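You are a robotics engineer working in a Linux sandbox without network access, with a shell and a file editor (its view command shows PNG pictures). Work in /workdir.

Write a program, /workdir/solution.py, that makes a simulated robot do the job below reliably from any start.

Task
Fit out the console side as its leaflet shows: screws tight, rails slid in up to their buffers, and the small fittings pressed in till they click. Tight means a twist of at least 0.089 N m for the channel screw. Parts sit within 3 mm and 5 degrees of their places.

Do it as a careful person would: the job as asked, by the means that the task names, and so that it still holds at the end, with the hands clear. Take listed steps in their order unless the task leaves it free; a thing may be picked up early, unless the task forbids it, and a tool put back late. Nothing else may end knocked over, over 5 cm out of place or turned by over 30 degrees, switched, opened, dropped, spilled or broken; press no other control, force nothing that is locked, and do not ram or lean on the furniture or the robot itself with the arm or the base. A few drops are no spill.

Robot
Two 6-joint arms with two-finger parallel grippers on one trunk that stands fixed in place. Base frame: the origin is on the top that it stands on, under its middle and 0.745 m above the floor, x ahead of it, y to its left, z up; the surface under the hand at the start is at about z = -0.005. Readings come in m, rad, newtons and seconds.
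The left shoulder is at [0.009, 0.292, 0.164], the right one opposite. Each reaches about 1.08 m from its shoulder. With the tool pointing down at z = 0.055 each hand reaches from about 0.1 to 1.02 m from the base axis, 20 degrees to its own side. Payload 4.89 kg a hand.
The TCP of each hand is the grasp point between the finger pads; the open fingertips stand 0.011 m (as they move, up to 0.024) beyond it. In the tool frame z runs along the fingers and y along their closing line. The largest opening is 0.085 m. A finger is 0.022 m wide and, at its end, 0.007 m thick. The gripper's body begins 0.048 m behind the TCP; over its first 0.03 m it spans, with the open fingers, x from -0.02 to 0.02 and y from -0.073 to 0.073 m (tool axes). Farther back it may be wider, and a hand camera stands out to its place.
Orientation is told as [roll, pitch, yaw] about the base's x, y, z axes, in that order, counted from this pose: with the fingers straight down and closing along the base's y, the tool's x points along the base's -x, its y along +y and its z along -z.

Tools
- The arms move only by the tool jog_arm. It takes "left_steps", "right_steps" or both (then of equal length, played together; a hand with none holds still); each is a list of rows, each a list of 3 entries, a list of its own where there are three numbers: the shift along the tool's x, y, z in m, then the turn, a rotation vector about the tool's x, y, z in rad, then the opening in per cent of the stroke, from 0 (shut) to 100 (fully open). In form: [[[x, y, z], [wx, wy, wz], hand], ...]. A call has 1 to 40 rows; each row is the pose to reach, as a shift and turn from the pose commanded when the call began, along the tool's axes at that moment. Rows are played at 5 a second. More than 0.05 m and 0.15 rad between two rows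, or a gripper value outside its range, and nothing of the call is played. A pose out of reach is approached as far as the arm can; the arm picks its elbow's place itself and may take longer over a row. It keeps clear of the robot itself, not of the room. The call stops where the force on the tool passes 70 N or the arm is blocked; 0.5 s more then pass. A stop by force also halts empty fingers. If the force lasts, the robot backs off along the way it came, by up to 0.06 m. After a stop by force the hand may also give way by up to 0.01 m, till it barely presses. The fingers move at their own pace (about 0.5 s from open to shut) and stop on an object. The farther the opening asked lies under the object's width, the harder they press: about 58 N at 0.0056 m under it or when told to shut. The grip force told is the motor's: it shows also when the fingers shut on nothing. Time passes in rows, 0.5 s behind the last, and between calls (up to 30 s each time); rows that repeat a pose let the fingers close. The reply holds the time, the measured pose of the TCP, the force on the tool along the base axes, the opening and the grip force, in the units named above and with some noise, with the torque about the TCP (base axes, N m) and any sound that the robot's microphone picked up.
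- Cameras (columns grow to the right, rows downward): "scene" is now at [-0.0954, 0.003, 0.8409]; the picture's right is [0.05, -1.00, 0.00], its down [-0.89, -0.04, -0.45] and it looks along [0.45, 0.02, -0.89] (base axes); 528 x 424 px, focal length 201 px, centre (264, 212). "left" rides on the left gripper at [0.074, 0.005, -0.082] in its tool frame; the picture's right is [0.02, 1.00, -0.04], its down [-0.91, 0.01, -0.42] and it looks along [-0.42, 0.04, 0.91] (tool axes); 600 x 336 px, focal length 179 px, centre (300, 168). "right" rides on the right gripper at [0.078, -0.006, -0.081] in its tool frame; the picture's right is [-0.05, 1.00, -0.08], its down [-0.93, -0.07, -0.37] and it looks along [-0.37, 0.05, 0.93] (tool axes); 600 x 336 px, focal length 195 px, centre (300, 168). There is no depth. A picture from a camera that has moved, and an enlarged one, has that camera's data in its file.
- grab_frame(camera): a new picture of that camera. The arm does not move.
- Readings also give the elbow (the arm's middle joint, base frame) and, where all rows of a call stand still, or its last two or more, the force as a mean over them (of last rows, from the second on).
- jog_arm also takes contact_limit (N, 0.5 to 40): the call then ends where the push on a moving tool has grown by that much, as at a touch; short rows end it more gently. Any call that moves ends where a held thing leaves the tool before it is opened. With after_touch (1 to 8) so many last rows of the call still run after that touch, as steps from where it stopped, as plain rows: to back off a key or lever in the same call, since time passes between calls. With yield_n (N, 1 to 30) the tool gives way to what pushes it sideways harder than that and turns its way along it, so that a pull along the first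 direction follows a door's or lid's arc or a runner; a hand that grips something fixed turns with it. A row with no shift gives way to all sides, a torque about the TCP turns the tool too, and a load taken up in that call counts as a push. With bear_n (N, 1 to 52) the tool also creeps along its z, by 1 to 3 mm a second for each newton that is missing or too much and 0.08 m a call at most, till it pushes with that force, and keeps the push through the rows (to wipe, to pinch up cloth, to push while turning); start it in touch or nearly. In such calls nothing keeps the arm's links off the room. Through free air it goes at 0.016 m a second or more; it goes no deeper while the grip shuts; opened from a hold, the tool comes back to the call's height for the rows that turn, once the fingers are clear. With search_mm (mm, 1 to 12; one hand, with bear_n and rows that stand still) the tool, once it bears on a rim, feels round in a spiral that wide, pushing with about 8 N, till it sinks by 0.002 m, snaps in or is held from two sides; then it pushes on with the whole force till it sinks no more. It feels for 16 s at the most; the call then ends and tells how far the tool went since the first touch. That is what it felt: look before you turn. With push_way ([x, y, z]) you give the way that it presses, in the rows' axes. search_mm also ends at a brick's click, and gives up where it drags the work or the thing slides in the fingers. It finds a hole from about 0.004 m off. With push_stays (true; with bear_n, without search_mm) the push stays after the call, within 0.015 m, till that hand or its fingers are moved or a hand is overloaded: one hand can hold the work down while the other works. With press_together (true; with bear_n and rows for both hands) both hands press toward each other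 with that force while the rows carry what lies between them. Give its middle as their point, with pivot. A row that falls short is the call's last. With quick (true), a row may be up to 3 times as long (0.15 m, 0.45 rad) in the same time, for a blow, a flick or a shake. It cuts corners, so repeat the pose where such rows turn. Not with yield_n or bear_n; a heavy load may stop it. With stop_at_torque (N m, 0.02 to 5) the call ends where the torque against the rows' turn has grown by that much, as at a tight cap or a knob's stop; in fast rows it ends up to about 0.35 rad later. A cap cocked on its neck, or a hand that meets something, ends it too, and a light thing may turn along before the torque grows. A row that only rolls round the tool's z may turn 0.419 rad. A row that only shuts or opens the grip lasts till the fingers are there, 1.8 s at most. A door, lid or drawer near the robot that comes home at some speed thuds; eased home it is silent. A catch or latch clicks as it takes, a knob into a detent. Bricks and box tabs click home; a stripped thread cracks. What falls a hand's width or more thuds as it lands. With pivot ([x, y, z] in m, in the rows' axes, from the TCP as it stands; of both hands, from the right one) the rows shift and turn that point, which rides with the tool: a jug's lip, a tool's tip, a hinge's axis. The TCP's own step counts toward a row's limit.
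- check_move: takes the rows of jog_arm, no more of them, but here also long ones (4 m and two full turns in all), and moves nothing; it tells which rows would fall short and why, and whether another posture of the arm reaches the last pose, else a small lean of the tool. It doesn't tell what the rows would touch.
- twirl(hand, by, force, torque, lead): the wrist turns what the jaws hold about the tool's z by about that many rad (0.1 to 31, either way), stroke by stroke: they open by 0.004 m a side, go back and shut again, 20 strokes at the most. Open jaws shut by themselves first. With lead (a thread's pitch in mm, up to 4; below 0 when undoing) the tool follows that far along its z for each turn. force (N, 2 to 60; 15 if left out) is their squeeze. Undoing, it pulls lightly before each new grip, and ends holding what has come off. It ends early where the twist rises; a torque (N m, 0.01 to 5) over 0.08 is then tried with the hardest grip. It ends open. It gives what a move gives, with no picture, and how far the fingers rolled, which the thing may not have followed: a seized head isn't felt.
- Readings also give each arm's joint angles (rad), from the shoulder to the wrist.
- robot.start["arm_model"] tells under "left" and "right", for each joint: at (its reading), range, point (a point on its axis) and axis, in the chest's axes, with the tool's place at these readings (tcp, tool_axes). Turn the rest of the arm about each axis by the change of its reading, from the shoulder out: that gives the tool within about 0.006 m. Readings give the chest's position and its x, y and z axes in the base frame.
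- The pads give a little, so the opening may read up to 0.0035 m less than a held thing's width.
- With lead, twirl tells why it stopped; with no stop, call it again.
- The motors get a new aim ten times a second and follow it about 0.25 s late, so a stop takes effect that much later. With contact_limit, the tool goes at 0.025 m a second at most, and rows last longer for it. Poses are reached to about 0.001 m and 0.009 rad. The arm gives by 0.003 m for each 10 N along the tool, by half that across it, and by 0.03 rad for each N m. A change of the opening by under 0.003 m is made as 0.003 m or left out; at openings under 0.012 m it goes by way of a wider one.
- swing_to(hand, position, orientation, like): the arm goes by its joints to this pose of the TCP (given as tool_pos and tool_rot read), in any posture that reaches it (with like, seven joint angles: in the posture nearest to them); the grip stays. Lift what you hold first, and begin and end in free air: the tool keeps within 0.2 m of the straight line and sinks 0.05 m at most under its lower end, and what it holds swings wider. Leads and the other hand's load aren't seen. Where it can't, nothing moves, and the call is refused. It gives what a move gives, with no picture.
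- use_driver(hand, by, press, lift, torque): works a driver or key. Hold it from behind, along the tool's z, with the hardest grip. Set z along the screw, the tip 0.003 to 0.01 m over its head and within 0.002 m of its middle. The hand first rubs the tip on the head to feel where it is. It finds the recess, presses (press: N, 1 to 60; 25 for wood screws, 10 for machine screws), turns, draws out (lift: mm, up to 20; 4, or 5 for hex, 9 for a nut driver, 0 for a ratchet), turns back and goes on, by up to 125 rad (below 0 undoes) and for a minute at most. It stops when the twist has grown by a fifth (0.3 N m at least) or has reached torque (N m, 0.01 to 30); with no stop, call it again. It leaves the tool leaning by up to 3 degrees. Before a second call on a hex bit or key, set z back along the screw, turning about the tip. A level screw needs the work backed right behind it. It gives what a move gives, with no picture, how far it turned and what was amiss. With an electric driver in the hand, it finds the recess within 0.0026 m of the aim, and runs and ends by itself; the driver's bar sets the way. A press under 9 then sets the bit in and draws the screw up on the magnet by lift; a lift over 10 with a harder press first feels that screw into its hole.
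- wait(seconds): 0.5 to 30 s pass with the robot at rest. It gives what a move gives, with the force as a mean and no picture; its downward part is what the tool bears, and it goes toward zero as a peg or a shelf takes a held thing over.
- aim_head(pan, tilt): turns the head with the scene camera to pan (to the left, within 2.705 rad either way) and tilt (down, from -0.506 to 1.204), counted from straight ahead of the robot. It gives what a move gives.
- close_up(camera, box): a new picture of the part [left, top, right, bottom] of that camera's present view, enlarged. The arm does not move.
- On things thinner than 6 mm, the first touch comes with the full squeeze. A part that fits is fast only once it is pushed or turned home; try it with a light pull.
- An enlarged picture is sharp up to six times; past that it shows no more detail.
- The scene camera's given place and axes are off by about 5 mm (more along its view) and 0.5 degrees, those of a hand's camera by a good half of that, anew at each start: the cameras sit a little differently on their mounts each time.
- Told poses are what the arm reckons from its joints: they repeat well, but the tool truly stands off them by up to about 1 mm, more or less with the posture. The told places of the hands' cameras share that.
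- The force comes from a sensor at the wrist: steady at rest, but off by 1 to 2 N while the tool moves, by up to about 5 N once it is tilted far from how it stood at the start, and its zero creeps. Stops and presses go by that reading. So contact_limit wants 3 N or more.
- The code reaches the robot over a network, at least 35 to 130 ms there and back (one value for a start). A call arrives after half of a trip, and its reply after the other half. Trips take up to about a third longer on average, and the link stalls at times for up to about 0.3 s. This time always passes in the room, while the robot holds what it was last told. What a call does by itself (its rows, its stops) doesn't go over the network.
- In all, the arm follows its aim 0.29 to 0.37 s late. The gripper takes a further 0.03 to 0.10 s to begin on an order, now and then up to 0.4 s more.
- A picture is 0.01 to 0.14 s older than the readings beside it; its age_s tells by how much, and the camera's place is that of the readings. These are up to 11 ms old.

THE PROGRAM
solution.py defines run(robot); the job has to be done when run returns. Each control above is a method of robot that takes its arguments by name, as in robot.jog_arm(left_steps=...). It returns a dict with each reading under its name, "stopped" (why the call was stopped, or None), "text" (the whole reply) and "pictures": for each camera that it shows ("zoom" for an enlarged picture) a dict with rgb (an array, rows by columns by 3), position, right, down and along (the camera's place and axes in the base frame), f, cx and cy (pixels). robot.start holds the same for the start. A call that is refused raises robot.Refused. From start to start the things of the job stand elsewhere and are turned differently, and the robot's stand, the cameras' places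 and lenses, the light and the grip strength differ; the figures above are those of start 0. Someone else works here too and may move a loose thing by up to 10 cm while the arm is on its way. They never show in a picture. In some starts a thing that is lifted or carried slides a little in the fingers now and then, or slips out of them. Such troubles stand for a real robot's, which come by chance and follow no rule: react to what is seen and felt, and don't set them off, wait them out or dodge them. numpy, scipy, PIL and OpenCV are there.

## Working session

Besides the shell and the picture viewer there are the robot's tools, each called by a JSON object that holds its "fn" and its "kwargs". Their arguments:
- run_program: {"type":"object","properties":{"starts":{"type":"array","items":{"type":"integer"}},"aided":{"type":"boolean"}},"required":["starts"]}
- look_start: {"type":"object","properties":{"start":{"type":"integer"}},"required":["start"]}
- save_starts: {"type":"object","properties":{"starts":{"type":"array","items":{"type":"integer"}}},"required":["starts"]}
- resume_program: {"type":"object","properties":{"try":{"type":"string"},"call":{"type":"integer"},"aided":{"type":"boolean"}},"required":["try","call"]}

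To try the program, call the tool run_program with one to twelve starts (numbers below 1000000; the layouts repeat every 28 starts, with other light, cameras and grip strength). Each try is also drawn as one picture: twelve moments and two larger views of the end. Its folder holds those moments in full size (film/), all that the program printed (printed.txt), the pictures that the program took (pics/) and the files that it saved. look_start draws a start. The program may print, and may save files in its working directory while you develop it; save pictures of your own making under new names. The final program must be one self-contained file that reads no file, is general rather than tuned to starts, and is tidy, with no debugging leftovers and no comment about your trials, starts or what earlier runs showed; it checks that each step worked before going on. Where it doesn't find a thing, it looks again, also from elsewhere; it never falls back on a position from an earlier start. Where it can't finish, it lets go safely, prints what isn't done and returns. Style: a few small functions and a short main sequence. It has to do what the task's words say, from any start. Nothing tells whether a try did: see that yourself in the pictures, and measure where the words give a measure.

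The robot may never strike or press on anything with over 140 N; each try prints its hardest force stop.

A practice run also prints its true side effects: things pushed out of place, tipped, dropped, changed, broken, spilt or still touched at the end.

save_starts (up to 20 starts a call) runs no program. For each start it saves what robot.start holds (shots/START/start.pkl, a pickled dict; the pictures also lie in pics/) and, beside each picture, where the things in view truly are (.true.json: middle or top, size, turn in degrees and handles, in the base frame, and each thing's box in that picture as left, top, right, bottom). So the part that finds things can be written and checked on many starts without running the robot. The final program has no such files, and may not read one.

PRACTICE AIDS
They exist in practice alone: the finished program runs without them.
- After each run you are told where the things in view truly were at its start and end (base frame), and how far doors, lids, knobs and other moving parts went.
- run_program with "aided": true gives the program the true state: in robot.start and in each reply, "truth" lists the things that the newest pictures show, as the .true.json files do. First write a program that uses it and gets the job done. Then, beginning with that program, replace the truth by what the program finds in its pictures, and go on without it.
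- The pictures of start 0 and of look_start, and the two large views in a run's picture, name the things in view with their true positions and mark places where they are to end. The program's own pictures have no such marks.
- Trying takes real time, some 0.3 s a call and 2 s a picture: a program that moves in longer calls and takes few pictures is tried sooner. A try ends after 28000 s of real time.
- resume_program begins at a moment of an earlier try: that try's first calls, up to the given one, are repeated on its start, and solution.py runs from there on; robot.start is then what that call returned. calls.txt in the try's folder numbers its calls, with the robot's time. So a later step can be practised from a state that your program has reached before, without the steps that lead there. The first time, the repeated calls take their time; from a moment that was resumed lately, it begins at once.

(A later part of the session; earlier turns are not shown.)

View /workdir/runs/064_start20/film.png

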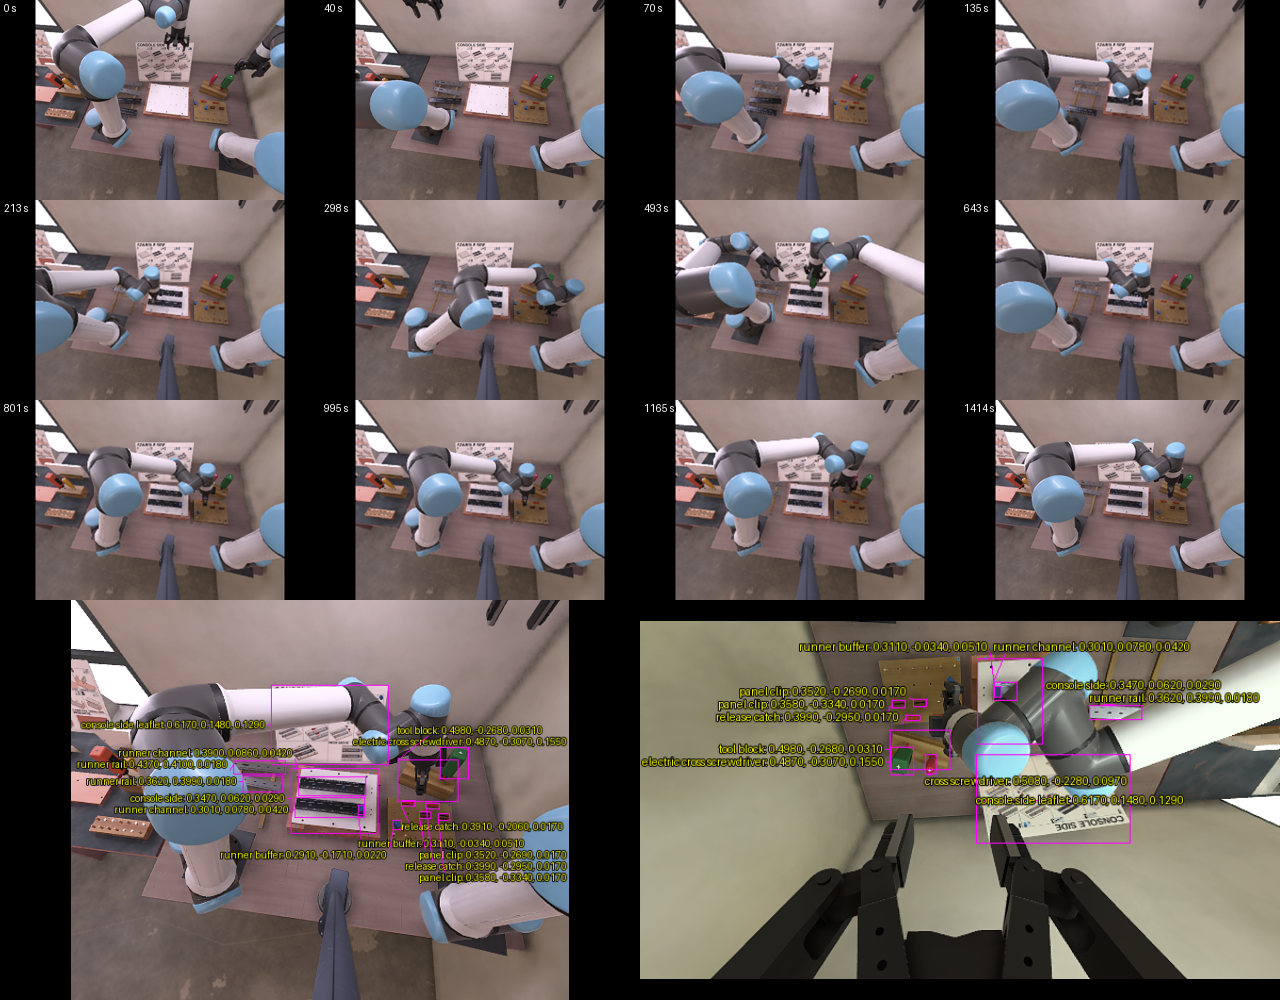

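```bash
cd /workdir && for r in 20 27 21 22 23; do grep -n -B1 -A1 "use_driver" runs/064_start$r/calls.txt | awk -v r=$r '{printf "%s ", $2} END {print " <- " r}'; done; cat src/g_look.py
```

```text
369.9 392.0 393.3  402.3 426.3 427.6  436.8 459.3 460.7  469.4 493.5 494.8  <- 20
478.1 500.3 501.7  510.9 535.0 536.4  546.1 568.3 569.7  578.9 603.4 604.8  <- 27
376.9 398.3 399.6  408.2 430.8 432.1  441.0 463.2 464.6  474.1 499.6 500.9  <- 21
536.8 560.0 561.2  569.7 593.1 594.4  603.2 628.9 630.2  638.7 662.0 663.3  <- 22
389.5 410.4 411.7  420.8 442.9 444.2  453.4 475.1 476.4  485.5 507.2 508.5  <- 23


# ---------------------------------------------------------------- looking for things

PLAIN, FAINT = 0.5, 0.38  # the clearness from which a thing counts as seen, from near and from afar
RACK = ((-560, -300, -500), (-170, 300, RACK_TOP))
TRAY = ((207, -127, -500), (423, 28, TRAY_TOP))  # the part of it that has sockets
OVER_RACK = [((-335, -60), (-335, 90)), ((-380, 10), (-290, -120)), ((-290, 150), (-250, 0))]  # pairs of standpoints
OVER_TRAY = [((350, -60), (210, -60)), ((250, -130), (300, 10)), ((170, -90), (310, -110))]


def head_views(room, hand, x):
    """Enlarged views of the bench behind the panel over a span of x: from the head as it stands, then turned aside."""
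    for pan in (None, 0.2, -0.2):
        if pan:
            hand.robot.aim_head(pan=pan, tilt=1.0)
        wide = View(hand.robot.grab_frame(camera="scene")["pictures"]["scene"])
        area = wide.box_round(apply(inv(room.head_error) @ room.panel, box(x, (50, 330), (-PANEL_TOP, 200))), 4)
        picture = hand.robot.close_up(camera="scene", box=area)["pictures"]["zoom"]
        yield View(picture, inv(wide.told) @ room.head_error @ wide.told, hand.white)


def find_leaflet(room, hand):
    feet = [room.panel @ shift(x, y, -PANEL_TOP) for x in (-200, -100, 0) for y in (160, 230)]
    for view in head_views(room, hand, (-430, 220)):
        pose, clear = clearest(fit(LEAFLET, [view], foot @ turn(x=-28), foot, (60, 40, 0, 0, 0, 8)) for foot in feet)
        if clear > FAINT:
            room.things.append(Thing(LEAFLET, pose, margin=8))
            return
    raise Trouble("the leaflet is not to be seen")


def find_driver(room, hand):
    """Notes where the driver stands, and how its stand is turned."""
    for view in head_views(room, hand, (120, 520)):
        pose, clear = clearest(find(DRIVER, [view], room.panel, Room.FIXTURES["bench"], shift(z=6), 4))
        if clear > FAINT:
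            pose, _ = clearest(fit(STAND, [view], pose @ turn(z=a), pose, (4, 4, 0, 0, 0, 20)) for a in ROUND[::2])
            room.things = [thing for thing in room.things if thing.kind not in (STAND, DRIVER)]
            room.things += [Thing(kind, pose, margin=8) for kind in (STAND, DRIVER)]
            return
    raise Trouble("the driver is not to be seen")


def overlap(kind, pose, other):
    """Whether a thing at this pose would stand in the other one."""
    for inner, outer, (low, high) in ((pose @ shift(*kind.middle), other.pose, other.kind.bounds),
                                      (other.pose @ shift(*other.kind.middle), pose, kind.bounds)):
        local = apply(inv(outer), inner[:3, 3])
        if np.all((local > low - (6, 6, 15)) & (local < high + (6, 6, 15))):
            return True
    return False


def views_of(room, hand, ground, standpoints):
    """Views of the rack or the tray from standpoints in the panel's frame."""
    (x, y), top = np.transpose(ground)[:2], ground[1][2]
    for standpoint in standpoints:
        below = room.panel @ shift(*standpoint, top)
        if ground is RACK:
            if room.face(hand, below[:3, 3], 330):
                yield room.look(hand, apply(below, box(420, 420, 0)))
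        else:
            grid = apply(room.panel, list(itertools.product(np.linspace(*x, 6), np.linspace(*y, 4), [top + 10])))
            if room.face(hand, below[:3, 3], 240, show=grid):
                yield room.look(hand, grid, 26)


def survey(room, hand, ground, standpoints, kinds, least=FAINT):
    """Looks at a ground from two standpoints, and notes the things that were missing, the clearest first."""
    hand.opening = STROKE
    views, finds = list(views_of(room, hand, ground, standpoints)), []
    for kind in kinds * (len(views) == 2):
        rest, count = shift(z=-kind.sunk), len(SEATS[kind])
        area = Room.FIXTURES["tray"] if kind is BUFFER else ground  # it has no socket, and may lie at the very edge
        found = [result for pair in (views, views[::-1])
                 for result in find(kind, pair[:1] if kind.long else pair, room.panel, area, rest, 3 * count + 4)]
        found += best_row(found, count) if kind.turns == ROUND else []
        finds += [(clear, kind, pose) for pose, clear in found if clear > least * (2.3 if kind.long else 1)]
    for _, kind, pose in sorted(finds, key=lambda result: (result[1].turns == ROUND, -result[0])):
        known = (any(overlap(kind, pose, other) for other in room.things + ([] if kind.long else room.dismissed))
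                 or any(other.kind is kind and gap(other.pose, pose)[0] < 6 for other in room.dismissed))
        if not known and sum(thing.kind is kind for thing in room.things) < len(SEATS[kind]):
            room.things.append(Thing(kind, pose))


def novelty(before, now, level):
    """How far each pixel lies outside the colours that an earlier view from the same place has round it, from 0 to 1."""
    pixels = np.dstack(np.meshgrid(*map(np.arange, now.size)))
    old, new = colours_at(before, now.on_level(pixels, level)), cv2.GaussianBlur(now.rgb, (0, 0), 0.9)
    old *= np.median((new + 1) / (old + 1), axis=(0, 1))
    beyond = np.maximum(0, np.maximum(new - cv2.dilate(old, None), cv2.erode(old, None) - new))
    contrast = (beyond.sum(2) / ((old + new).sum(2) + 60)) ** 2
    return contrast / (contrast + 0.025 ** 2) * now.shows(pixels, 4)


def silhouette(view, kind, pose):
    """A picture that is 1 on and close round a thing, and 0 elsewhere."""
    corners = np.int32(np.clip(view.project(apply(pose, kind.corners)), -2000, 2000))
    return cv2.dilate(cv2.fillConvexPoly(np.zeros(view.rgb.shape[:2]), cv2.convexHull(corners), 1), np.ones((13, 13)))


def frame_of(points):
    """A level frame in the middle of the points, with x along them."""
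    offsets = (points - points.mean(0))[:, :2] @ (1, 1j)
    return shift(*points.mean(0)) @ turn(z=np.angle((offsets ** 2).sum(), deg=True) / 2)


def changes(room, hand, kind):
    """Places at which something new has turned up since the step began, each with a score: about 2 where it is plain."""
    x, y = np.meshgrid(np.arange(-520, 560, 1.5), np.arange(-300, 300, 1.5))
    ground = np.max([np.where((x > low[0]) & (x < high[0]) & (y > low[1]) & (y < high[1]), high[2], -500)
                     for low, high in Room.FIXTURES.values()], axis=0)
    places = np.array([apply(room.panel, np.dstack([x, y, ground + z])) for z in (5, 12, 19, 26)])
    signs, hand.opening = 0, STROKE
    for tool, before in room.lookouts:
        room.travel(hand, tool)
        now = hand.glance()
        new = novelty(before, now, room.panel[2, 3]) * (0.4 + 0.6 * likeness(kind, cv2.GaussianBlur(now.rgb, (0, 0), 0.8)))
        for pose in [thing.pose for thing in room.things if thing.kind is kind] + room.sockets * (not kind.long):
            new *= 1 - 0.6 * silhouette(now, kind, pose)
        signs += now.sample(np.float32(new), now.project(places))
    scores = np.array([cv2.GaussianBlur(level, (0, 0), kind.width / 4) for level in signs])
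    best, level = scores.max(0), scores.argmax(0)
    spots = []
    for peak in map(tuple, np.argwhere((best > 0.3) & (best == cv2.dilate(best, np.ones((int(1.5 * kind.width),) * 2))))):
        patches = cv2.connectedComponents(np.uint8(best > 0.5 * best[peak]))[1]
        patch = patches == patches[peak]
        if best[patch].max() == best[peak]:
            spot = frame_of(places[level[peak]][patch])
            misses = sum(norm(spot[:3, 3] - apply(miss.pose, kind.middle)) < 12 for miss in room.misses)
            spots.append((spot, best[peak] * 0.85 ** misses * (1 if y[peak] < 160 else 0.7)))
    return sorted(spots, key=lambda spot: -spot[1])


def postures(kind):
    """Turns in steps of 45 degrees that leave a thing looking different each."""
    shapes = {}
    for yaw, pitch, spin in itertools.product(range(0, 360, 45), range(0, 181, 45), range(0, 360, 90)):
        posture = turn(z=yaw) @ turn(y=pitch) @ turn(z=spin) @ shift(*-kind.middle)
        shapes.setdefault(frozenset(map(tuple, np.round(apply(posture, kind.corners) + 0.0123, 1))), posture)
    return list(shapes.values())


def weight(room, kind, views, pose, clear):
    """How much speaks for a thing at this pose: nothing if it is one of those known, or sunk in anything but a hole."""
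    axis = np.linspace(0.4, 1.6, 7)[:, None] * kind.middle if kind.turns == ROUND else kind.middle[None]
    if any(norm(apply(pose, axis)[:, None] - apply(thing.pose, axis), axis=2).min() < 0.7 * kind.width
           for thing in room.things if thing.kind is kind):
        return 0.0
    sunk = -Room(room.panel).afloat(kind, pose) - kind.sunk * (abs(pose[2, 2]) > 0.95)
    sunk *= all(gap(pose, socket)[0] > 4 for socket in room.sockets)
    return clear * np.interp(sunk, (1.5, 6), (1, 0)) * sum(len(Trace(kind, pose, view, 0.35).points) for view in views)


def any_pose(room, kind, views, place):
    """The pose and clearness of a thing that lies anyhow about a place."""
    if kind.long:
        guesses = [place @ turn(z=yaw) @ shift(x, 0, z) for yaw in (0, 180) for x in range(-60, 61, 30) for z in (-7, 6)]
        spread = (15, 6, 6, 12, 5, 5)
    else:
        offsets = [(0, 0, 0), (0, 0, 8)] + [(6, 0, 3), (-6, 0, 3), (0, 6, 3), (0, -6, 3)] * (kind is DOWEL)
        guesses = [shift(*place[:3, 3] + offset) @ posture for offset in offsets for posture in postures(kind)]
        spread = 3 * (3 + kind.size / 10,) + (20, 20, 20)
    found = []
    for share in (1, 1, 0.4):
        for guess in guesses:
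            result = fit(kind, views, guess, guess @ shift(*kind.middle), np.multiply(spread, share))
            astray = norm((apply(result[0], kind.middle) - place[:3, 3])[:2]) / (8 + kind.size / 4)
            found.append((weight(room, kind, views, *result) / (1 + astray ** 2), *result))
        found.sort(key=lambda result: -result[0])
        guesses = [result[1] for result in found[:6]]
    return found[0][1:] if found[0][0] > 0 else (None, 0.0)


def shows_hole(room, hand, pose):
    """Whether a buffer at this pose has its hole in what would be its top."""
    top = pose @ shift(z=BUFFER.bounds[1][2])
    toward = np.degrees(np.arctan2(-top[1, 2], -top[0, 2]))
    tilt, yaw = (40, toward) if abs(toward + 30) < 90 else (-40, toward % 360 - 180)
    room.face(hand, top[:3, 3], 160, *([] if top[2, 2] > 0.7 else [(tilt, 0.6 * tilt), (yaw, yaw - 30, yaw + 30)]))
    view = room.look(hand, apply(pose, BUFFER.corners))
    middle, round_it = (colours_at(view, apply(top, rod(diameter, (0,)))).mean() for diameter in (1.5, 10))
    return abs(np.log(middle / round_it)) > 0.15


def locate(room, hand, kind, place):
    """Looks at a place from three sides and notes the thing that lies there. Tells whether one does."""
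    point, views = place[:3, 3], []
    sides = (((22, 12), (0, -30, 30)), ((-22, -12), (0, -30, 30)), ((25, -25, 12), (-90, -60, 90)),
             ((40, 30), (-45, -20)), ((40, 25), (30, 60, 10)))
    for extra, (tilts, yaws) in itertools.product((0, 90), sides):
        if len(views) < 3 and room.face(hand, point, 140 + 0.7 * kind.size + extra, tilts, yaws):
            views.append(room.look(hand, point + box(*3 * [kind.size + 20]) * (1, 1, 0.2)))
    pose, clear = any_pose(room, kind, views, place) if len(views) > 1 else (None, 0.0)
    if clear < (FAINT + PLAIN) / 2 or room.afloat(kind, pose) > 12:
        return False
    if kind is BUFFER and shows_hole(room, hand, pose) or kind is DOWEL and pose[2, 2] < 0:
        pose = pose @ kind.end_for_end
    if kind.turns == ROUND:  # puts y level
        pose = pose @ turn(z=np.degrees(np.arctan2(pose[2, 1], pose[2, 0])))
    afloat = room.afloat(kind, pose)
    room.things.append(Thing(kind, shift(z=-afloat * (abs(afloat) < 2)) @ pose, stray=True))
    return True


def find_stray(room, hand, kind, least):
    """Looks for a thing where the workplace has changed by at least that score. Tells whether it found one."""
    for place, score in changes(room, hand, kind)[:3]:
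        if score > least and locate(room, hand, kind, place):
            if not room.loose(DOWEL) and apply(inv(room.panel), place[:3, 3])[0] > 150:  # they may be in the way
                survey(room, hand, TRAY, OVER_TRAY[0], [DOWEL])
            return True
    return False


def search(room, hand, kind):
    """Looks for a thing that got lost, and in one way after another till a loose one of the kind is known."""
    ground, pairs = (RACK, OVER_RACK) if kind.long else (TRAY, OVER_TRAY)
    if room.lost and not find_stray(room, hand, kind, 0.6 if kind in (BUFFER, CATCH) else 1.15):
        room.things += [Thing(kind, pose) for pose in room.sockets[-1:]]  # it may have fallen back
    room.lost = False
    for standpoints, least in zip(pairs + pairs[:1], (1.15, 0.8, 0.5, 0.3)):
        if not room.loose(kind):
            survey(room, hand, ground, standpoints, [kind], min(FAINT, 0.2 + least / 6))
        if room.loose(kind) or find_stray(room, hand, kind, least):
            return
        if least < 1:
            room.forget(kind)
    raise Trouble(f"no {kind.name} is to be seen")


def spot(room, hand, thing):
    """Looks at a thing from near and corrects its pose. Tells whether it is there."""
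    kind, guesses = thing.kind, [thing.pose]
    view = room.look(hand, apply(thing.pose, kind.corners))
    frame = shift(*apply(thing.pose, kind.middle)) @ turn(z=heading(thing.pose))
    spins_unseen = kind.turns == ROUND and abs(thing.pose[2, 2]) > 0.95
    doubt = 3 if thing.stray or spins_unseen else 8  # these were found from more than one side
    spread = np.array((50, 8, 0, 0, 0, 5) if kind.long else (doubt, doubt, 0, 0, 0, 0 if spins_unseen else 20))
    if 180 not in kind.turns and not thing.stray:
        guesses.append(thing.pose @ turn(z=180))
    pose, clear = clearest(refit(kind, [view], guess, frame, np.minimum(spread, 3), spread) for guess in guesses)
    if kind.long:
        pose, clear = refit(kind, [view], pose, pose @ shift(*kind.middle), (1, 1, 0, 0, 0, 1), (4, 4, 6, 15, 4, 1))
    seen = clear > PLAIN * (1.3 if kind.long and not thing.stray else 1)
    if seen:
        thing.pose = pose
    return seen
```

```bash
cd /workdir && cat src/i_driver.py src/j_main.py
```

```text
# ---------------------------------------------------------------- the driver

PARK, OFF_PARK = shift(360, -170, 660) @ DOWN, shift(490, -250, 540) @ DOWN  # of the right hand


def fetch_driver(room, hand):
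    """Draws the driver out of its stand, looking for it anew if it is not where it was or slips back."""
    for _ in range(5):
        hand.move(OFF_PARK)
        grasp, _ = plan_grasp(room, hand, DRIVER, hand.panel @ shift(z=20))
        with contextlib.suppress(Trouble):
            if grasp and take(room, hand, grasp):
                return draw_out(hand)
        stand_down(hand)
        if not (grasp and room.loose(DRIVER)):
            hand.move(OFF_PARK, PARK)
            find_driver(room, hand)
    raise Trouble("the driver cannot be gripped")


def show_bit(room, hand, watcher, pose):
    """Holds the driver at a pose, where the other hand's camera sees how it sits in the fingers: its body, then its bit."""
    room.travel(hand, hand.with_load_at(pose), level=DRIVER.tips + 70, step=25)
    hand.check_grip()
    for kind, *spreads in ((DRIVER, (0, 0, 1, 0, 0.3, 0), (3, 0, 8, 0, 4, 0), (0, -8, 8)),
                           (BIT, (0, 0, 0, 0, 0.7, 0), (0, 0, 0, 0, 1.5, 0), (-2, 2))):
        view = room.look(watcher, apply(hand.load_pose, kind.corners), 12)
        view.screens += finger_solids(hand.pose, hand.width)
        seen, clear = refit(kind, [view], hand.load_pose, hand.pose, *spreads)
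        if clear > PLAIN:
            hand.load.pose = inv(hand.pose) @ seen


def drive_screw(room, hand, watcher, seat):
    """Runs a screw down till the driver's clutch clicks with the head on the channel's floor."""
    axis, head = shift(*seat[:3, 3]) @ turn(z=-15), SCREW.bounds[1][2]
    for _ in range(3):
        show_bit(room, hand, watcher, axis @ shift(z=40))
        hand.move(hand.with_load_at(axis @ shift(z=30)), hand.with_load_at(axis @ shift(z=head + 4)), step=5)
        hand.reply = hand.robot.use_driver(hand=hand.name, by=100, press=20, lift=4)
        hand.aim, tight = hand.pose, "twist" in str(hand.reply["stopped"])
        depth = height_over(hand, axis)
        hand.jog(hand.aim @ turn(z=-1), rows=2)  # eases the twist, which wedges the bit in the recess
        hand.lift(8, step=1.5)
        hand.lift(17, step=6)
        if tight and 1.5 < depth < 6.5:
            return
    raise Trouble("a screw does not get tight")


def return_driver(room, hand, watcher):
    """Stands the driver in its hole again, after a look whether the stand has moved."""
    stand, home = room.loose(STAND)[0], hand.load.home
    for reach in (5, 7, 9):
        show_bit(room, hand, watcher, shift(*hand.panel[:3, 3] + (0, 0, 60)) @ turn(z=-15))
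        room.travel(hand, hand.with_load_at(home @ shift(z=DRIVER.entry + 25)) @ shift(-50), level=DRIVER.tips + 70, step=25)
        view = room.look(hand, apply(stand.pose, box((-70, 60), 80, (64,))))
        view.screens.append(DRIVER.planes[0] @ inv(hand.load_pose))
        pose, clear = refit(STAND, [view], stand.pose, stand.pose, (3, 3, 0, 0, 0, 2), (40, 40, 0, 0, 0, 15))
        if clear > PLAIN:
            stand.pose, home = pose, shift(*(pose - home)[:2, 3]) @ home
        room.travel(hand, hand.with_load_at(home @ shift(z=DRIVER.entry + 25)), level=DRIVER.tips + 70, step=25)
        hand.jog(hand.with_load_at(home), contact_limit=6, step=5)
        if height_over(hand, home) > DRIVER.entry - 2:
            hand.feel_for_hole(reach)
        if height_over(hand, home) < DRIVER.entry - 2:
            break
        hand.lift(25, step=6)
    else:
        raise Trouble("the driver does not go back into its stand")
    if height_over(hand, home) > 4:
        hand.jog(shift(z=2 - height_over(hand, home)) @ hand.aim, step=3, yield_n=2)
    release(hand)
    hand.lift(70)
    hand.move(OFF_PARK, PARK)
    room.things.append(Thing(DRIVER, home, margin=5))


def tighten_screws(room, hand, watcher):
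    watcher.opening = STROKE
    room.face(watcher, apply(room.panel, (SCREW_X[0], 0, 40)), 280, (60, 50, 40), (-110, -130, -90, -70))
    fetch_driver(room, hand)
    try:
        for seat in SEATS[SCREW]:
            drive_screw(room, hand, watcher, hand.panel @ seat)
    finally:
        return_driver(room, hand, watcher)


# ---------------------------------------------------------------- the job

LEFT_PARK = shift(400, 350, 560) @ DOWN


def get_bearings(robot, left, right):
    """Finds the panel, sets both hands' cameras true on it, and notes what lies about."""
    rough, white = find_panel(robot)
    left.white = right.white = white
    left.move(at_height(left.aim, 360), at_height(LEFT_PARK, 400), LEFT_PARK)
    right.move(at_height(OFF_PARK, 330), shift(*rough[:2, 3] + (80, 0), 330) @ DOWN)
    calibrate(right, rough)
    right.move(at_height(right.aim, 330), OFF_PARK, PARK)
    room = Room(right.panel, right.panel @ inv(rough))
    find_leaflet(room, right)
    find_driver(room, right)
    left.move(shift(380, 150, 330) @ DOWN)
    calibrate(left, right.panel)
    room.panel = left.panel
    survey(room, left, TRAY, OVER_TRAY[0], [BUFFER, CATCH, CLIP, SCREW])
    survey(room, left, RACK, OVER_RACK[0], [RAIL, CHANNEL])
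    return room


def follow_panel(room, hand, other, view):
    """Notes for both hands how the panel has shifted in its jig."""
    spots = view.on_level(dark_spots(view), room.panel[2, 3])
    holes, seen = np.nonzero(norm(apply(room.panel, HOLES)[:, None] - spots, axis=2) < 5)
    if len(holes) >= 4:
        drift = inv(room.panel) @ lay_flat(HOLES[holes], spots[seen])
        for thing in room.things:
            if thing.fitted:
                thing.pose = room.panel @ drift @ inv(room.panel) @ thing.pose
        room.panel = hand.panel = hand.panel @ drift
        other.panel = other.panel @ drift


def take_stock(room, hand, other, kind):
    """Takes the pictures that will tell what has changed if a thing gets lost, and follows the panel."""
    room.lookouts, room.sockets, room.misses, hand.opening = [], [], [], STROKE
    for x, y in ((-290, 30), (-150, 0), (0, -20)) if kind.long else ((190, 50), (185, -80), (0, -20)):
        if room.face(hand, apply(room.panel, (x, y, 0)), 260):
            room.lookouts.append((hand.aim, hand.glance()))
    follow_panel(room, hand, other, hand.look(apply(room.panel, HOLES), 8))


def fit_all(room, hand, kind):
    for seat in hand.panel @ SEATS[kind]:
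        fit_part(room, hand, kind, seat)
    room.forget(kind)
    room.dismissed += [Thing(kind, pose) for pose in room.sockets]  # empty sockets may look like other things


def stand_down(hand):
    """Sets down what the hand may still hold, and draws the hand clear of the work."""
    hand.settle()
    hand.aim = hand.pose
    if hand.load and hand.width > 3:
        hand.jog(at_height(hand.aim, 0), contact_limit=6, step=5)
        release(hand)
    hand.load = None
    if hand.pose[2, 3] < 300:
        hand.back_off()
        hand.opening = STROKE
        hand.jog(shift(z=75) @ hand.aim)


def run(robot):
    left, right = Hand(robot, "left"), Hand(robot, "right")
    to_do = list(SEATS)
    try:
        room = get_bearings(robot, left, right)
        while to_do:
            take_stock(room, left, right, to_do[0])
            fit_all(room, left, to_do[0])
            if to_do[0] is SCREW:
                take_stock(room, left, right, DRIVER)
                tighten_screws(room, right, left)
            if to_do[0] in (CATCH, DOWEL):
                reseat_rails(room, left, 1.0 if to_do[0] is CATCH else 1.8)
            to_do.pop(0)
        print("The console side is fitted out.")
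    except Exception as trouble:  # whatever it is, the hands are to let go safely
        print(f"Stopped: {trouble}. Not done: the fitting of each " + ", ".join(kind.name for kind in to_do) + ".")
    stand_down(right)
    stand_down(left)
```

```bash
cd /workdir && sed -n 310,560p runs/064_start20/calls.txt | awk '{printf "%s:%s:%s ", $1,$2,substr($4,1,6)} END {print ""}'; ls runs/064_start20/pics | grep png | tr '\n' ' '; cat src/h_fetch.py
```

```text
310:501.0:close_ 311:501.8:check_ 312:510.3:jog_ar 313:510.4:close_ 314:511.1:check_ 315:512.9:jog_ar 316:517.2:jog_ar 317:518.5:jog_ar 318:519.7:jog_ar 319:523.4:jog_ar 320:523.5:check_ 321:528.0:jog_ar 322:528.1:close_ 323:528.2:check_ 324:530.3:jog_ar 325:530.4:close_ 326:530.5:check_ 327:533.0:jog_ar 328:533.0:close_ 329:533.1:close_ 330:533.2:check_ 331:534.7:jog_ar 332:534.8:check_ 333:534.9:check_ 334:538.8:jog_ar 335:538.9:close_ 336:542.1:jog_ar 337:542.2:close_ 338:543.9:jog_ar 339:545.2:jog_ar 340:546.6:jog_ar 341:546.6:check_ 342:548.2:jog_ar 343:548.2:check_ 344:551.2:jog_ar 345:551.2:close_ 346:552.8:jog_ar 347:555.4:jog_ar 348:557.3:jog_ar 349:559.2:jog_ar 350:560.8:jog_ar 351:562.3:jog_ar 352:562.4:check_ 353:564.1:jog_ar 354:565.0:jog_ar 355:567.1:jog_ar 356:569.0:jog_ar 357:571.0:jog_ar 358:572.9:jog_ar 359:573.9:jog_ar 360:574.8:jog_ar 361:574.8:check_ 362:576.4:jog_ar 363:576.4:check_ 364:576.5:check_ 365:579.5:jog_ar 366:579.5:close_ 367:581.4:jog_ar 368:581.5:check_ 369:585.5:jog_ar 370:585.5:close_ 371:585.6:check_ 372:587.8:jog_ar 373:587.9:close_ 374:588.4:check_ 375:590.5:jog_ar 376:590.6:close_ 377:590.8:check_ 378:592.9:jog_ar 379:593.0:close_ 380:593.1:check_ 381:595.7:jog_ar 382:595.7:close_ 383:596.0:check_ 384:598.7:jog_ar 385:598.8:close_ 386:598.9:check_ 387:604.8:jog_ar 388:604.9:close_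 389:605.4:check_ 390:610.1:jog_ar 391:610.2:close_ 392:610.4:check_ 393:612.5:jog_ar 394:612.6:close_ 395:612.8:check_ 396:615.3:jog_ar 397:615.4:close_ 398:615.6:check_ 399:620.4:jog_ar 400:620.4:close_ 401:620.5:check_ 402:625.3:jog_ar 403:625.4:close_ 404:625.9:check_ 405:628.5:jog_ar 406:628.5:close_ 407:628.7:check_ 408:630.9:jog_ar 409:630.9:close_ 410:631.1:check_ 411:633.6:jog_ar 412:633.7:close_ 413:633.9:check_ 414:636.0:jog_ar 415:636.1:close_ 416:636.2:check_ 417:638.9:jog_ar 418:639.0:close_ 419:639.1:check_ 420:643.2:jog_ar 421:643.3:close_ 422:649.3:check_ 423:653.3:jog_ar 424:653.3:close_ 425:653.4:check_ 426:656.6:jog_ar 427:656.6:close_ 428:656.7:check_ 429:661.8:jog_ar 430:661.9:close_ 431:668.4:check_ 432:672.4:jog_ar 433:672.4:close_ 434:672.5:check_ 435:674.7:jog_ar 436:674.7:close_ 437:675.2:check_ 438:677.4:jog_ar 439:677.4:close_ 440:677.6:check_ 441:679.8:jog_ar 442:679.8:close_ 443:680.0:check_ 444:682.5:jog_ar 445:682.6:close_ 446:682.7:check_ 447:684.9:jog_ar 448:684.9:close_ 449:685.0:check_ 450:687.8:jog_ar 451:687.8:close_ 452:687.9:check_ 453:692.0:jog_ar 454:692.1:close_ 455:698.5:check_ 456:702.4:jog_ar 457:702.5:close_ 458:702.5:check_ 459:705.7:jog_ar 460:705.7:close_ 461:705.8:check_ 462:711.0:jog_ar 463:711.0:close_ 464:719.0:wait 465:720.5:jog_ar 466:720.6:check_ 467:724.4:jog_ar 468:724.4:close_ 469:724.5:check_ 470:726.7:jog_ar 471:726.8:close_ 472:727.3:check_ 473:729.4:jog_ar 474:729.5:close_ 475:729.6:check_ 476:731.8:jog_ar 477:731.8:close_ 478:732.0:check_ 479:734.5:jog_ar 480:734.6:close_ 481:734.8:check_ 482:737.6:jog_ar 483:737.6:close_ 484:737.8:check_ 485:743.7:jog_ar 486:743.8:close_ 487:744.3:check_ 488:749.0:jog_ar 489:749.1:close_ 490:749.3:check_ 491:751.4:jog_ar 492:751.5:close_ 493:751.6:check_ 494:754.2:jog_ar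 495:754.2:close_ 496:754.5:check_ 497:759.2:jog_ar 498:759.3:close_ 499:759.4:check_ 500:764.2:jog_ar 501:764.2:close_ 502:764.8:check_ 503:767.3:jog_ar 504:767.4:close_ 505:767.6:check_ 506:769.7:jog_ar 507:769.8:close_ 508:769.9:check_ 509:772.5:jog_ar 510:772.5:close_ 511:772.7:check_ 512:774.8:jog_ar 513:774.9:close_ 514:775.0:check_ 515:777.7:jog_ar 516:777.8:close_ 517:777.9:check_ 518:782.0:jog_ar 519:782.1:close_ 520:788.3:check_ 521:792.2:jog_ar 522:792.3:close_ 523:792.4:check_ 524:795.5:jog_ar 525:795.6:close_ 526:795.7:check_ 527:800.8:jog_ar 528:800.9:close_ 529:807.3:check_ 530:811.2:jog_ar 531:811.3:close_ 532:811.4:check_ 533:813.6:jog_ar 534:813.6:close_ 535:814.2:check_ 536:816.3:jog_ar 537:816.3:close_ 538:816.5:check_ 539:818.7:jog_ar 540:818.7:close_ 541:818.9:check_ 542:821.4:jog_ar 543:821.5:close_ 544:821.7:check_ 545:823.8:jog_ar 546:823.9:close_ 547:823.9:check_ 548:826.7:jog_ar 549:826.7:close_ 550:826.8:check_ 551:831.0:jog_ar 552:831.0:close_ 553:837.2:check_ 554:841.1:jog_ar 555:841.2:close_ 556:841.3:check_ 557:844.4:jog_ar 558:844.5:close_ 559:844.6:check_ 560:849.7:jog_ar 
000_left.png 000_right.png 000_scene.png 001_scene.png 002_zoom.png 008_right.png 012_right.png 015_right.png 019_right.png 022_right.png 026_right.png 029_right.png 033_right.png 036_scene.png 037_zoom.png 038_scene.png 039_zoom.png 044_left.png 047_left.png 051_left.png 055_left.png 058_left.png 062_left.png 065_left.png 069_left.png 073_zoom.png 076_zoom.png 080_zoom.png 084_zoom.png 088_zoom.png 091_zoom.png 095_zoom.png 096_zoom.png 1001_zoom.png 1004_zoom.png 1007_zoom.png 1010_zoom.png 1013_zoom.png 109_zoom.png 111_zoom.png 121_zoom.png 131_zoom.png 148_zoom.png 150_zoom.png 160_zoom.png 170_zoom.png 173_zoom.png 177_zoom.png 180_zoom.png 181_zoom.png 187_zoom.png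 190_zoom.png 199_zoom.png 206_zoom.png 212_zoom.png 214_zoom.png 223_zoom.png 230_zoom.png 237_zoom.png 239_zoom.png 248_zoom.png 254_zoom.png 261_zoom.png 263_zoom.png 271_zoom.png 278_zoom.png 281_zoom.png 285_zoom.png 288_zoom.png 289_zoom.png 298_zoom.png 301_zoom.png 309_zoom.png 310_zoom.png 320_zoom.png 321_zoom.png 330_zoom.png 331_zoom.png 340_zoom.png 341_zoom.png 350_zoom.png 351_zoom.png 354_zoom.png 364_zoom.png 367_zoom.png 370_zoom.png 371_zoom.png 377_zoom.png 379_zoom.png 388_zoom.png 410_zoom.png 414_zoom.png 417_zoom.png 420_zoom.png 423_zoom.png 426_zoom.png 429_zoom.png 432_zoom.png 436_zoom.png 439_zoom.png 442_zoom.png 445_zoom.png 448_zoom.png 451_zoom.png 454_zoom.png 457_zoom.png 460_zoom.png 463_zoom.png 467_zoom.png 470_zoom.png 473_zoom.png 476_zoom.png 479_zoom.png 482_zoom.png 486_zoom.png 489_zoom.png 492_zoom.png 495_zoom.png 498_zoom.png 501_zoom.png 504_zoom.png 507_zoom.png 510_zoom.png 516_zoom.png 519_zoom.png 522_zoom.png 525_zoom.png 528_zoom.png 531_zoom.png 534_zoom.png 537_zoom.png 540_zoom.png 543_zoom.png 547_zoom.png 550_zoom.png 553_zoom.png 556_zoom.png 559_zoom.png 562_zoom.png 565_zoom.png 568_zoom.png 571_zoom.png 574_zoom.png 578_zoom.png 581_zoom.png 584_zoom.png 587_zoom.png 590_zoom.png 593_zoom.png 596_zoom.png 599_zoom.png 602_zoom.png 605_zoom.png 609_zoom.png 612_zoom.png 617_zoom.png 620_zoom.png 623_zoom.png 626_zoom.png 629_zoom.png 632_zoom.png 635_zoom.png 638_zoom.png 642_zoom.png 645_zoom.png 648_zoom.png 651_zoom.png 654_zoom.png 657_zoom.png 660_zoom.png 663_zoom.png 666_zoom.png 669_zoom.png 672_zoom.png 675_zoom.png 679_zoom.png 682_zoom.png 685_zoom.png 688_zoom.png 691_zoom.png 694_zoom.png 697_zoom.png 700_zoom.png 703_zoom.png 706_zoom.png 709_zoom.png 712_zoom.png 718_zoom.png 721_zoom.png 724_zoom.png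 727_zoom.png 730_zoom.png 733_zoom.png 736_zoom.png 739_zoom.png 742_zoom.png 745_zoom.png 748_zoom.png 751_zoom.png 754_zoom.png 757_zoom.png 761_zoom.png 764_zoom.png 767_zoom.png 770_zoom.png 773_zoom.png 776_zoom.png 779_zoom.png 782_zoom.png 785_zoom.png 788_zoom.png 791_zoom.png 794_zoom.png 797_zoom.png 800_zoom.png 804_zoom.png 807_zoom.png 810_zoom.png 813_zoom.png 818_zoom.png 821_zoom.png 824_zoom.png 827_zoom.png 830_zoom.png 833_zoom.png 836_zoom.png 839_zoom.png 843_zoom.png 846_zoom.png 849_zoom.png 852_zoom.png 855_zoom.png 858_zoom.png 861_zoom.png 864_zoom.png 867_zoom.png 870_zoom.png 873_zoom.png 876_zoom.png 879_zoom.png 882_zoom.png 886_zoom.png 889_zoom.png 892_zoom.png 895_zoom.png 898_zoom.png 901_zoom.png 904_zoom.png 907_zoom.png 910_zoom.png 913_zoom.png 918_zoom.png 921_zoom.png 924_zoom.png 927_zoom.png 930_zoom.png 933_zoom.png 937_zoom.png 940_zoom.png 943_zoom.png 946_zoom.png 949_zoom.png 952_zoom.png 955_zoom.png 958_zoom.png 961_zoom.png 964_zoom.png 967_zoom.png 970_zoom.png 973_zoom.png 976_zoom.png 979_zoom.png 982_zoom.png 986_zoom.png 989_zoom.png 992_zoom.png 995_zoom.png 998_zoom.png 

# ---------------------------------------------------------------- fetching things

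RAIL_LET_GO = 120  # how far short of its seat the fingers leave a rail
FREE_SPOTS = ((120, -88), (-55, -95), (55, -95), (120, 88), (-55, 95), (55, 95), (128, 0))  # on the panel
RESTS = {  # the pitches and spins at which to put down a thing that cannot be righted in one go, the best first
    SCREW: [(pitch, ROUND) for pitch in (78, 120, 60, 150, 180)],
    DOWEL: [(pitch, ROUND) for pitch in (90, 120, 60, 150)],
    BUFFER: [(pitch, (0, 90, 180, 270)) for pitch in (90, 120, 60, 180)],
    CLIP: [(pitch, (90, 270)) for pitch in (90, 120, 60, 180)] + [(90, (0, 180))],
    CATCH: [(90, (180,)), (90, (0,)), (90, (90, 270)), (171, (0, 180)), (135, (90, 270)), (45, (90, 270))],
}


def hold_at(x, tips, width, lean=0.0, side=0.0):
    """The tool's pose in a thing's frame, with the fingertips at x and at the level `tips`."""
    return (shift(x, 0, tips + 6 * abs(np.sin(np.radians(lean)))) @ turn(y=lean) @ turn(z=side)
            @ shift(z=tip_reach(width)) @ DOWN)


def way_in(kind, seat):
    """The first and the last pose of a thing as the fingers put it in."""
    if kind is RAIL:
        return [seat @ shift(x, 0, 0.5) for x in (-240, -RAIL_LET_GO)]
    return [shift(z=z) @ seat for z in (30, 0 if kind.long else 0.4 * kind.entry - 1)]


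@dataclasses.dataclass(eq=False)
class Grasp:
    cost: float
    thing: Thing
    pose: np.ndarray  # the thing's, turned as suits the hold
    hold: np.ndarray  # the tool's pose in the thing's frame
    width: float
    opening: float
    square: bool = True  # the pads lie flat on the thing, so that it keeps its posture

    def way(self):
        """The tool's poses before, at and after the grip."""
        tool = self.pose @ self.hold
        return tool @ shift(z=-60), tool, tool @ shift(z=-60) if self.opening == STROKE else shift(z=70) @ tool


def usual_grasps(thing):
    """Grasps from above. The last ones are for a thing close to the robot's foot: with the pads' corners, and from wide open."""
    kind = thing.kind
    for (choice, x), rise, lean, side in itertools.product(
            enumerate(kind.spots), (0, 3), kind.leans, (0,) if 180 in kind.turns else (0, 180)):
        camera_low = max(0, (lean if side else -lean) - 20)
        cost = abs(lean) + 3 * camera_low + 6 * choice + 8 * rise
        ways = [(cost, hold_at(x, kind.tips + rise, kind.width, lean, side), kind.width + 10)]
        if abs(lean) > 20 and not (rise or camera_low):
            corner = hold_at(x + 2.5 * np.sign(lean), kind.tips - 1, kind.width, lean, side)
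            ways += [(cost + 500, corner, kind.width + 10), (cost + 1000, corner, STROKE)]
        for (cost, hold, opening), spin in itertools.product(ways, kind.turns):
            yield Grasp(cost, thing, thing.pose @ turn(z=spin), hold, kind.width, opening)


def odd_grasps(room, thing):
    """Grasps of a thing that lies anyhow or in a tight spot: along any level axis, from low down, near the pads' corners."""
    kind = thing.kind
    poses = [thing.pose] + [thing.pose @ kind.end_for_end] * (kind is DOWEL)
    levels = [kind.tips + 4] + [kind.middle[2], kind.bounds[0][2] + 4] * thing.stray
    for pose, (rank, level) in itertools.product(poses, enumerate(levels)):
        for (choice, axis), side in itertools.product(enumerate([*pose[:3, :3].T, *room.panel[:3, :2].T]), (1, -1)):
            if abs(axis[2]) > 0.4:
                continue
            axis, nub = side * axis, apply(pose, (0, 0, level))
            span = (apply(pose, kind.corners) - nub) @ axis
            frame = (shift(*nub + axis * (span.max() + span.min()) / 2) @ turn(z=np.degrees(np.arctan2(-axis[0], axis[1])))
                     @ turn(x=np.degrees(np.arcsin(axis[2]))))
            width, square = np.ptp(span), choice < 2 or kind.turns == ROUND and abs(axis @ pose[:3, 2]) < 0.07
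            for lean, aside, deep in itertools.product((0, 15, -15, 30, -30, 45, -45, 60, 70), range(-8, 9, 4), (6, 4, 2.5)):
                tool = frame @ turn(y=lean) @ shift(aside, 0, tip_reach(width) - deep) @ DOWN
                cost = (200 + max(lean, -2 * lean) / 2 + 3 * abs(aside) - 8 * deep
                        + 30 * rank + 50 * choice * (not square))
                yield Grasp(cost, thing, pose, inv(pose) @ tool, width, width + 8, square)


def grasps(room, hand, things):
    """The grasps of the things that leave room for the hand, the handiest first."""
    options = []
    for rank, thing in enumerate(sorted(things, key=lambda thing: gap(thing.pose, hand.aim)[0])):
        odd = not thing.kind.long and (thing.stray or thing.kind in (CATCH, CLIP))
        for grasp in [*(usual_grasps(thing) if thing.pose[2, 2] > 0.8 else ()), *(odd_grasps(room, thing) if odd else ())]:
            yaw = heading(turn(z=40 + 40 * hand.side) @ grasp.pose @ grasp.hold @ DOWN)
            alike = [abs(miss.pose @ miss.hold - grasp.pose @ grasp.hold).max(0) < (0.3, 0.3, 0.3, 8) for miss in room.misses]
            grasp.cost += abs(yaw) / 12 + 3 * rank + 300 * sum(map(all, alike))
            options.append(grasp)
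    for grasp in sorted(options, key=lambda grasp: grasp.cost):
        way = grasp.way()
        if all(room.spare(hand, tool, opening, grasp.thing, stretch=8 * (grasp.opening == STROKE)) >= 0
               for tool, opening in [(way[1], grasp.width)] + [(tool, grasp.opening) for tool in way]):
            yield grasp


def way_to_hub(room, hand, kind):
    """The way up and over the panel, from where plans are tried out."""
    hub = shift(*room.panel[:3, 3] + (0, 0, kind.tips + 130)) @ hand.neutral
    return room.above(hand, hand.aim, hub), hub


def first_plan(room, hand, things, places):
    """The handiest grasp by which the arm can take one of the things to one of the places, and that place."""
    kind, refused = things[0].kind, set()
    steep, (top, neutral) = 0.25 if kind is DRIVER else 0.66, way_to_hub(room, hand, kind)
    for grasp in grasps(room, hand, things):
        ways = [[pose @ grasp.hold for pose in way_in(kind, place)] for place in places]
        spares = [min(3, *(room.spare(hand, tool, grasp.width + 6, grasp.thing) for tool in way))
                  if way[0][2, 2] < -steep and (grasp.square or place[2, 2] < 0.9) else -1 for place, way in zip(places, ways)]
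        turns = [gap(place, grasp.pose)[1] + 0.1 * abs(heading(turn(z=70 * hand.side) @ way[0] @ DOWN))
                 for place, way in zip(places, ways)]
        best = np.argmin([np.inf if spare < 0 else angle - 40 * spare for spare, angle in zip(spares, turns)])
        taking, putting = grasp.way(), ways[best]
        postures = np.round([taking[0][:3, :3], putting[0][:3, :3]], 1).tobytes()
        if spares[best] < 0 or grasp.thing.stray and postures in refused:
            continue
        hub_out, hub_in = (shift(*(neutral - tool)[:3, 3]) @ tool for tool in (taking[0], putting[0]))
        if abs(hand.width - grasp.opening) > 3:
            hand.grip(grasp.opening)
        leeway = [shift(*offset) @ taking[1] for offset in box(2.4, 2.4, (0,)) if grasp.opening < STROKE]
        if hand.reaches(top, neutral, hub_out, taking[0], *leeway, *taking[1:], hub_out, hub_in, *putting):
            return grasp, places[best]
        refused.add(postures)
    return None


def lying_at(kind, place, pitch, spins):
    """The poses of a thing that rests on a place with its top pitched toward the place's x."""
    poses = [turn(y=pitch) @ turn(z=spin) @ shift(*-kind.middle) for spin in spins]
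    return [place @ shift(z=-apply(pose, kind.corners)[:, 2].min()) @ pose for pose in poses]


def plan_detour(room, hand, thing, seats):
    """A plan to put a stray thing in its socket, or else on the panel so that it can be taken on from there."""
    kind = thing.kind
    sockets = [shift(z=kind.sunk / 3) @ pose @ turn(z=a) for pose in room.sockets[:2] for a in {0, 180, *kind.turns}]
    plan = sockets and first_plan(room, hand, [thing], sockets)
    if plan or not any(grasps(room, hand, [thing])):
        return plan
    places = []
    for (x, y), yaw in itertools.product(FREE_SPOTS, (-135, 180, -90, 135, -45, 90, 0)):
        place = room.panel @ shift(x, y) @ turn(z=yaw)
        laid = [Thing(kind, lying_at(kind, place @ turn(z=a), *RESTS[kind][0])[0], stray=True) for a in (-6, 6)]
        if gap(place, thing.pose)[0] > 30 and all(first_plan(room, hand, [one], seats + sockets) for one in laid):
            places.append(place)
        if len(places) == 3:
            break
    for rest, place in itertools.product(RESTS[kind], places):
        plan = plan or first_plan(room, hand, [thing], lying_at(kind, place, *rest))
    return plan


def plan_grasp(room, hand, kind, seat):
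    """Chooses a loose thing, a stray one first, with a grasp and a goal for it, and opens the fingers."""
    top, hub = way_to_hub(room, hand, kind)
    if not hand.reaches(top, hub):
        room.travel(hand, hub)
    strays, seats = [thing for thing in room.loose(kind) if thing.stray], [seat @ turn(z=a) for a in kind.turns]
    others = [thing for thing in room.loose(kind) if not thing.stray]
    plan = strays and (first_plan(room, hand, strays, seats) or not kind.long and plan_detour(room, hand, strays[0], seats))
    plan = plan or others and first_plan(room, hand, others, seats)
    if plan:
        plan[0].thing.pose, hand.opening = plan[0].pose, plan[0].opening
    return plan or (None, None)


def take(room, hand, grasp):
    """Closes in on a thing, watching that it stays, and grips it. Tells whether the hand has it."""
    thing, hold, kind = grasp.thing, grasp.hold, grasp.thing.kind
    over = kind.bounds[1][2] - kind.tips
    way = room.way(hand, thing.pose @ hold @ shift(z=-over - 45), level=kind.tips + 70)
    if not way:
        room.misses.append(grasp)
        return False
    hand.move(*way, rows=3)
    for back, tolerance in ((over + 5, 5.0), (0, 2.0)):
        before = thing.pose
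        if not (spot(room, hand, thing) or thing.stray or kind is DOWEL):  # of these, the grip tells
            room.dismiss(thing)
            return False
        distance, angle = gap(before @ shift(*hold[:3, 3] * kind.long), thing.pose @ shift(*hold[:3, 3] * kind.long))
        if distance > tolerance or angle > (4 if thing.stray else 2) * tolerance:
            thing.jumps += 1
            if thing.jumps > 2:
                room.dismiss(thing)
            return False
        touched = hand.jog(thing.pose @ hold @ shift(z=-back), contact_limit=10, step=4.5, rows=2 * bool(back))
        if (touched or not back) and gap(thing.pose @ hold, hand.pose)[0] > 2.5:
            room.misses.append(grasp)
            if thing.stray:
                room.dismiss(thing)
            return False
    hand.grip(grasp.width + 4)
    hand.grip(0)
    room.dismiss(thing)
    if abs(hand.width + 0.3 - grasp.width) > 2 if grasp.square else hand.width < 3:
        hand.grip(max(hand.width + 8, grasp.opening))
        room.misses.append(grasp)
        return False
    held = inv(hold)
    held[[0, 2], 3] = apply(inv(hand.pose), thing.pose[:3, 3])[[0, 2]]
    hand.load = Load(kind, held, hand.width, thing.pose)
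    return True


def draw_out(hand):
    """Lifts the load out of its holder: straight up, or else giving way toward the wrist as little as may be."""
    kind, back = hand.load.kind, -hand.aim[:2, 2] / max(norm(hand.aim[:2, 2]), 0.1)
    for give in (0, 3, 4, 5, 6, 8, 10):
        way = [shift(*share * give * back, z) @ hand.aim
               for share, z in ((0.7, 0.4 * kind.entry), (1, kind.entry), (4, kind.entry + 10))]
        if hand.reaches(*in_steps([hand.aim] + way, 5)):
            break
    else:
        raise Trouble(f"the {kind.name} cannot be lifted")
    hand.move(*way, step=5)
    if kind is DOWEL and hand.load.home[2, 2] > 0.99:  # the socket keeps its foot back, which tilts it
        top = shift(*apply(hand.load_pose, 2 * kind.middle))
        hand.load.pose = inv(hand.pose) @ top @ turn(*1.7 * give * back[::-1] * (-1, 1)) @ inv(top) @ hand.load_pose


def release(hand):
    hand.grip(hand.width + 7)
    hand.load = None


def set_down(room, hand, place):
    """Lets go of the load in its socket or on a resting place, and looks how it has come to lie."""
    kind = hand.load.kind
    room.travel(hand, hand.with_load_at(shift(z=kind.entry + 12) @ place), step=25)
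    hand.jog(hand.with_load_at(shift(z=-1) @ place), contact_limit=5, step=1.5)
    if place[2, 2] > 0.99 and not kind.long:
        hand.feel_for_hole(4)
    release(hand)
    hand.back_off()
    room.lost = not locate(room, hand, kind, place @ shift(*kind.middle))


def fetch(room, hand, kind, seat):
    """Takes a thing for the seat, first moving it if it cannot be held as it lies. Gives the pose that it is to get."""
    for _ in range(12):
        search(room, hand, kind)
        grasp, goal = plan_grasp(room, hand, kind, seat)
        if not grasp:
            room.lost = any(thing.stray for thing in room.loose(kind))
            room.forget(kind)
            room.forget(DOWEL)
            break
        if not take(room, hand, grasp):
            hand.back_off()
            continue
        room.lost = True  # until it is put somewhere
        if not grasp.thing.stray:
            room.sockets.append(grasp.thing.pose)
        draw_out(hand)
        if gap(goal, seat)[0] < 1:
            return goal
        set_down(room, hand, goal)
    raise Trouble(f"the {kind.name} cannot be gripped")


def check_load(hand):
    """Looks how the thing sits in the fingers, where it may have slid."""
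    hand.check_grip()
    kind, guess = hand.load.kind, hand.load_pose
    view = hand.look(apply(guess, kind.corners), 15)
    grip = guess @ shift(*apply(inv(hand.load.pose), (0, 0, tip_reach(hand.width) - 4)))
    spreads = (((0, 0.6, 0.5, 0, 3, 0.6), (10, 0.6, 4, 0, 4, 0.6), (0, -8, 8, -16, 16)) if kind.long
               else ((0, 0.3, 0.4, 0, 0, 0), (0, 0.3, 5, 0, 0, 0)))
    pose, clear = refit(kind, [view], guess, grip, *spreads)
    slide, ray = (pose - guess)[:3, 3], (grip - view.pose)[:3, 3]
    if clear > PLAIN and (kind.long or clear > 0.8 and norm(np.cross(slide, ray)) > 1.3 * norm(ray)):
        hand.load.pose = inv(hand.pose) @ pose
```

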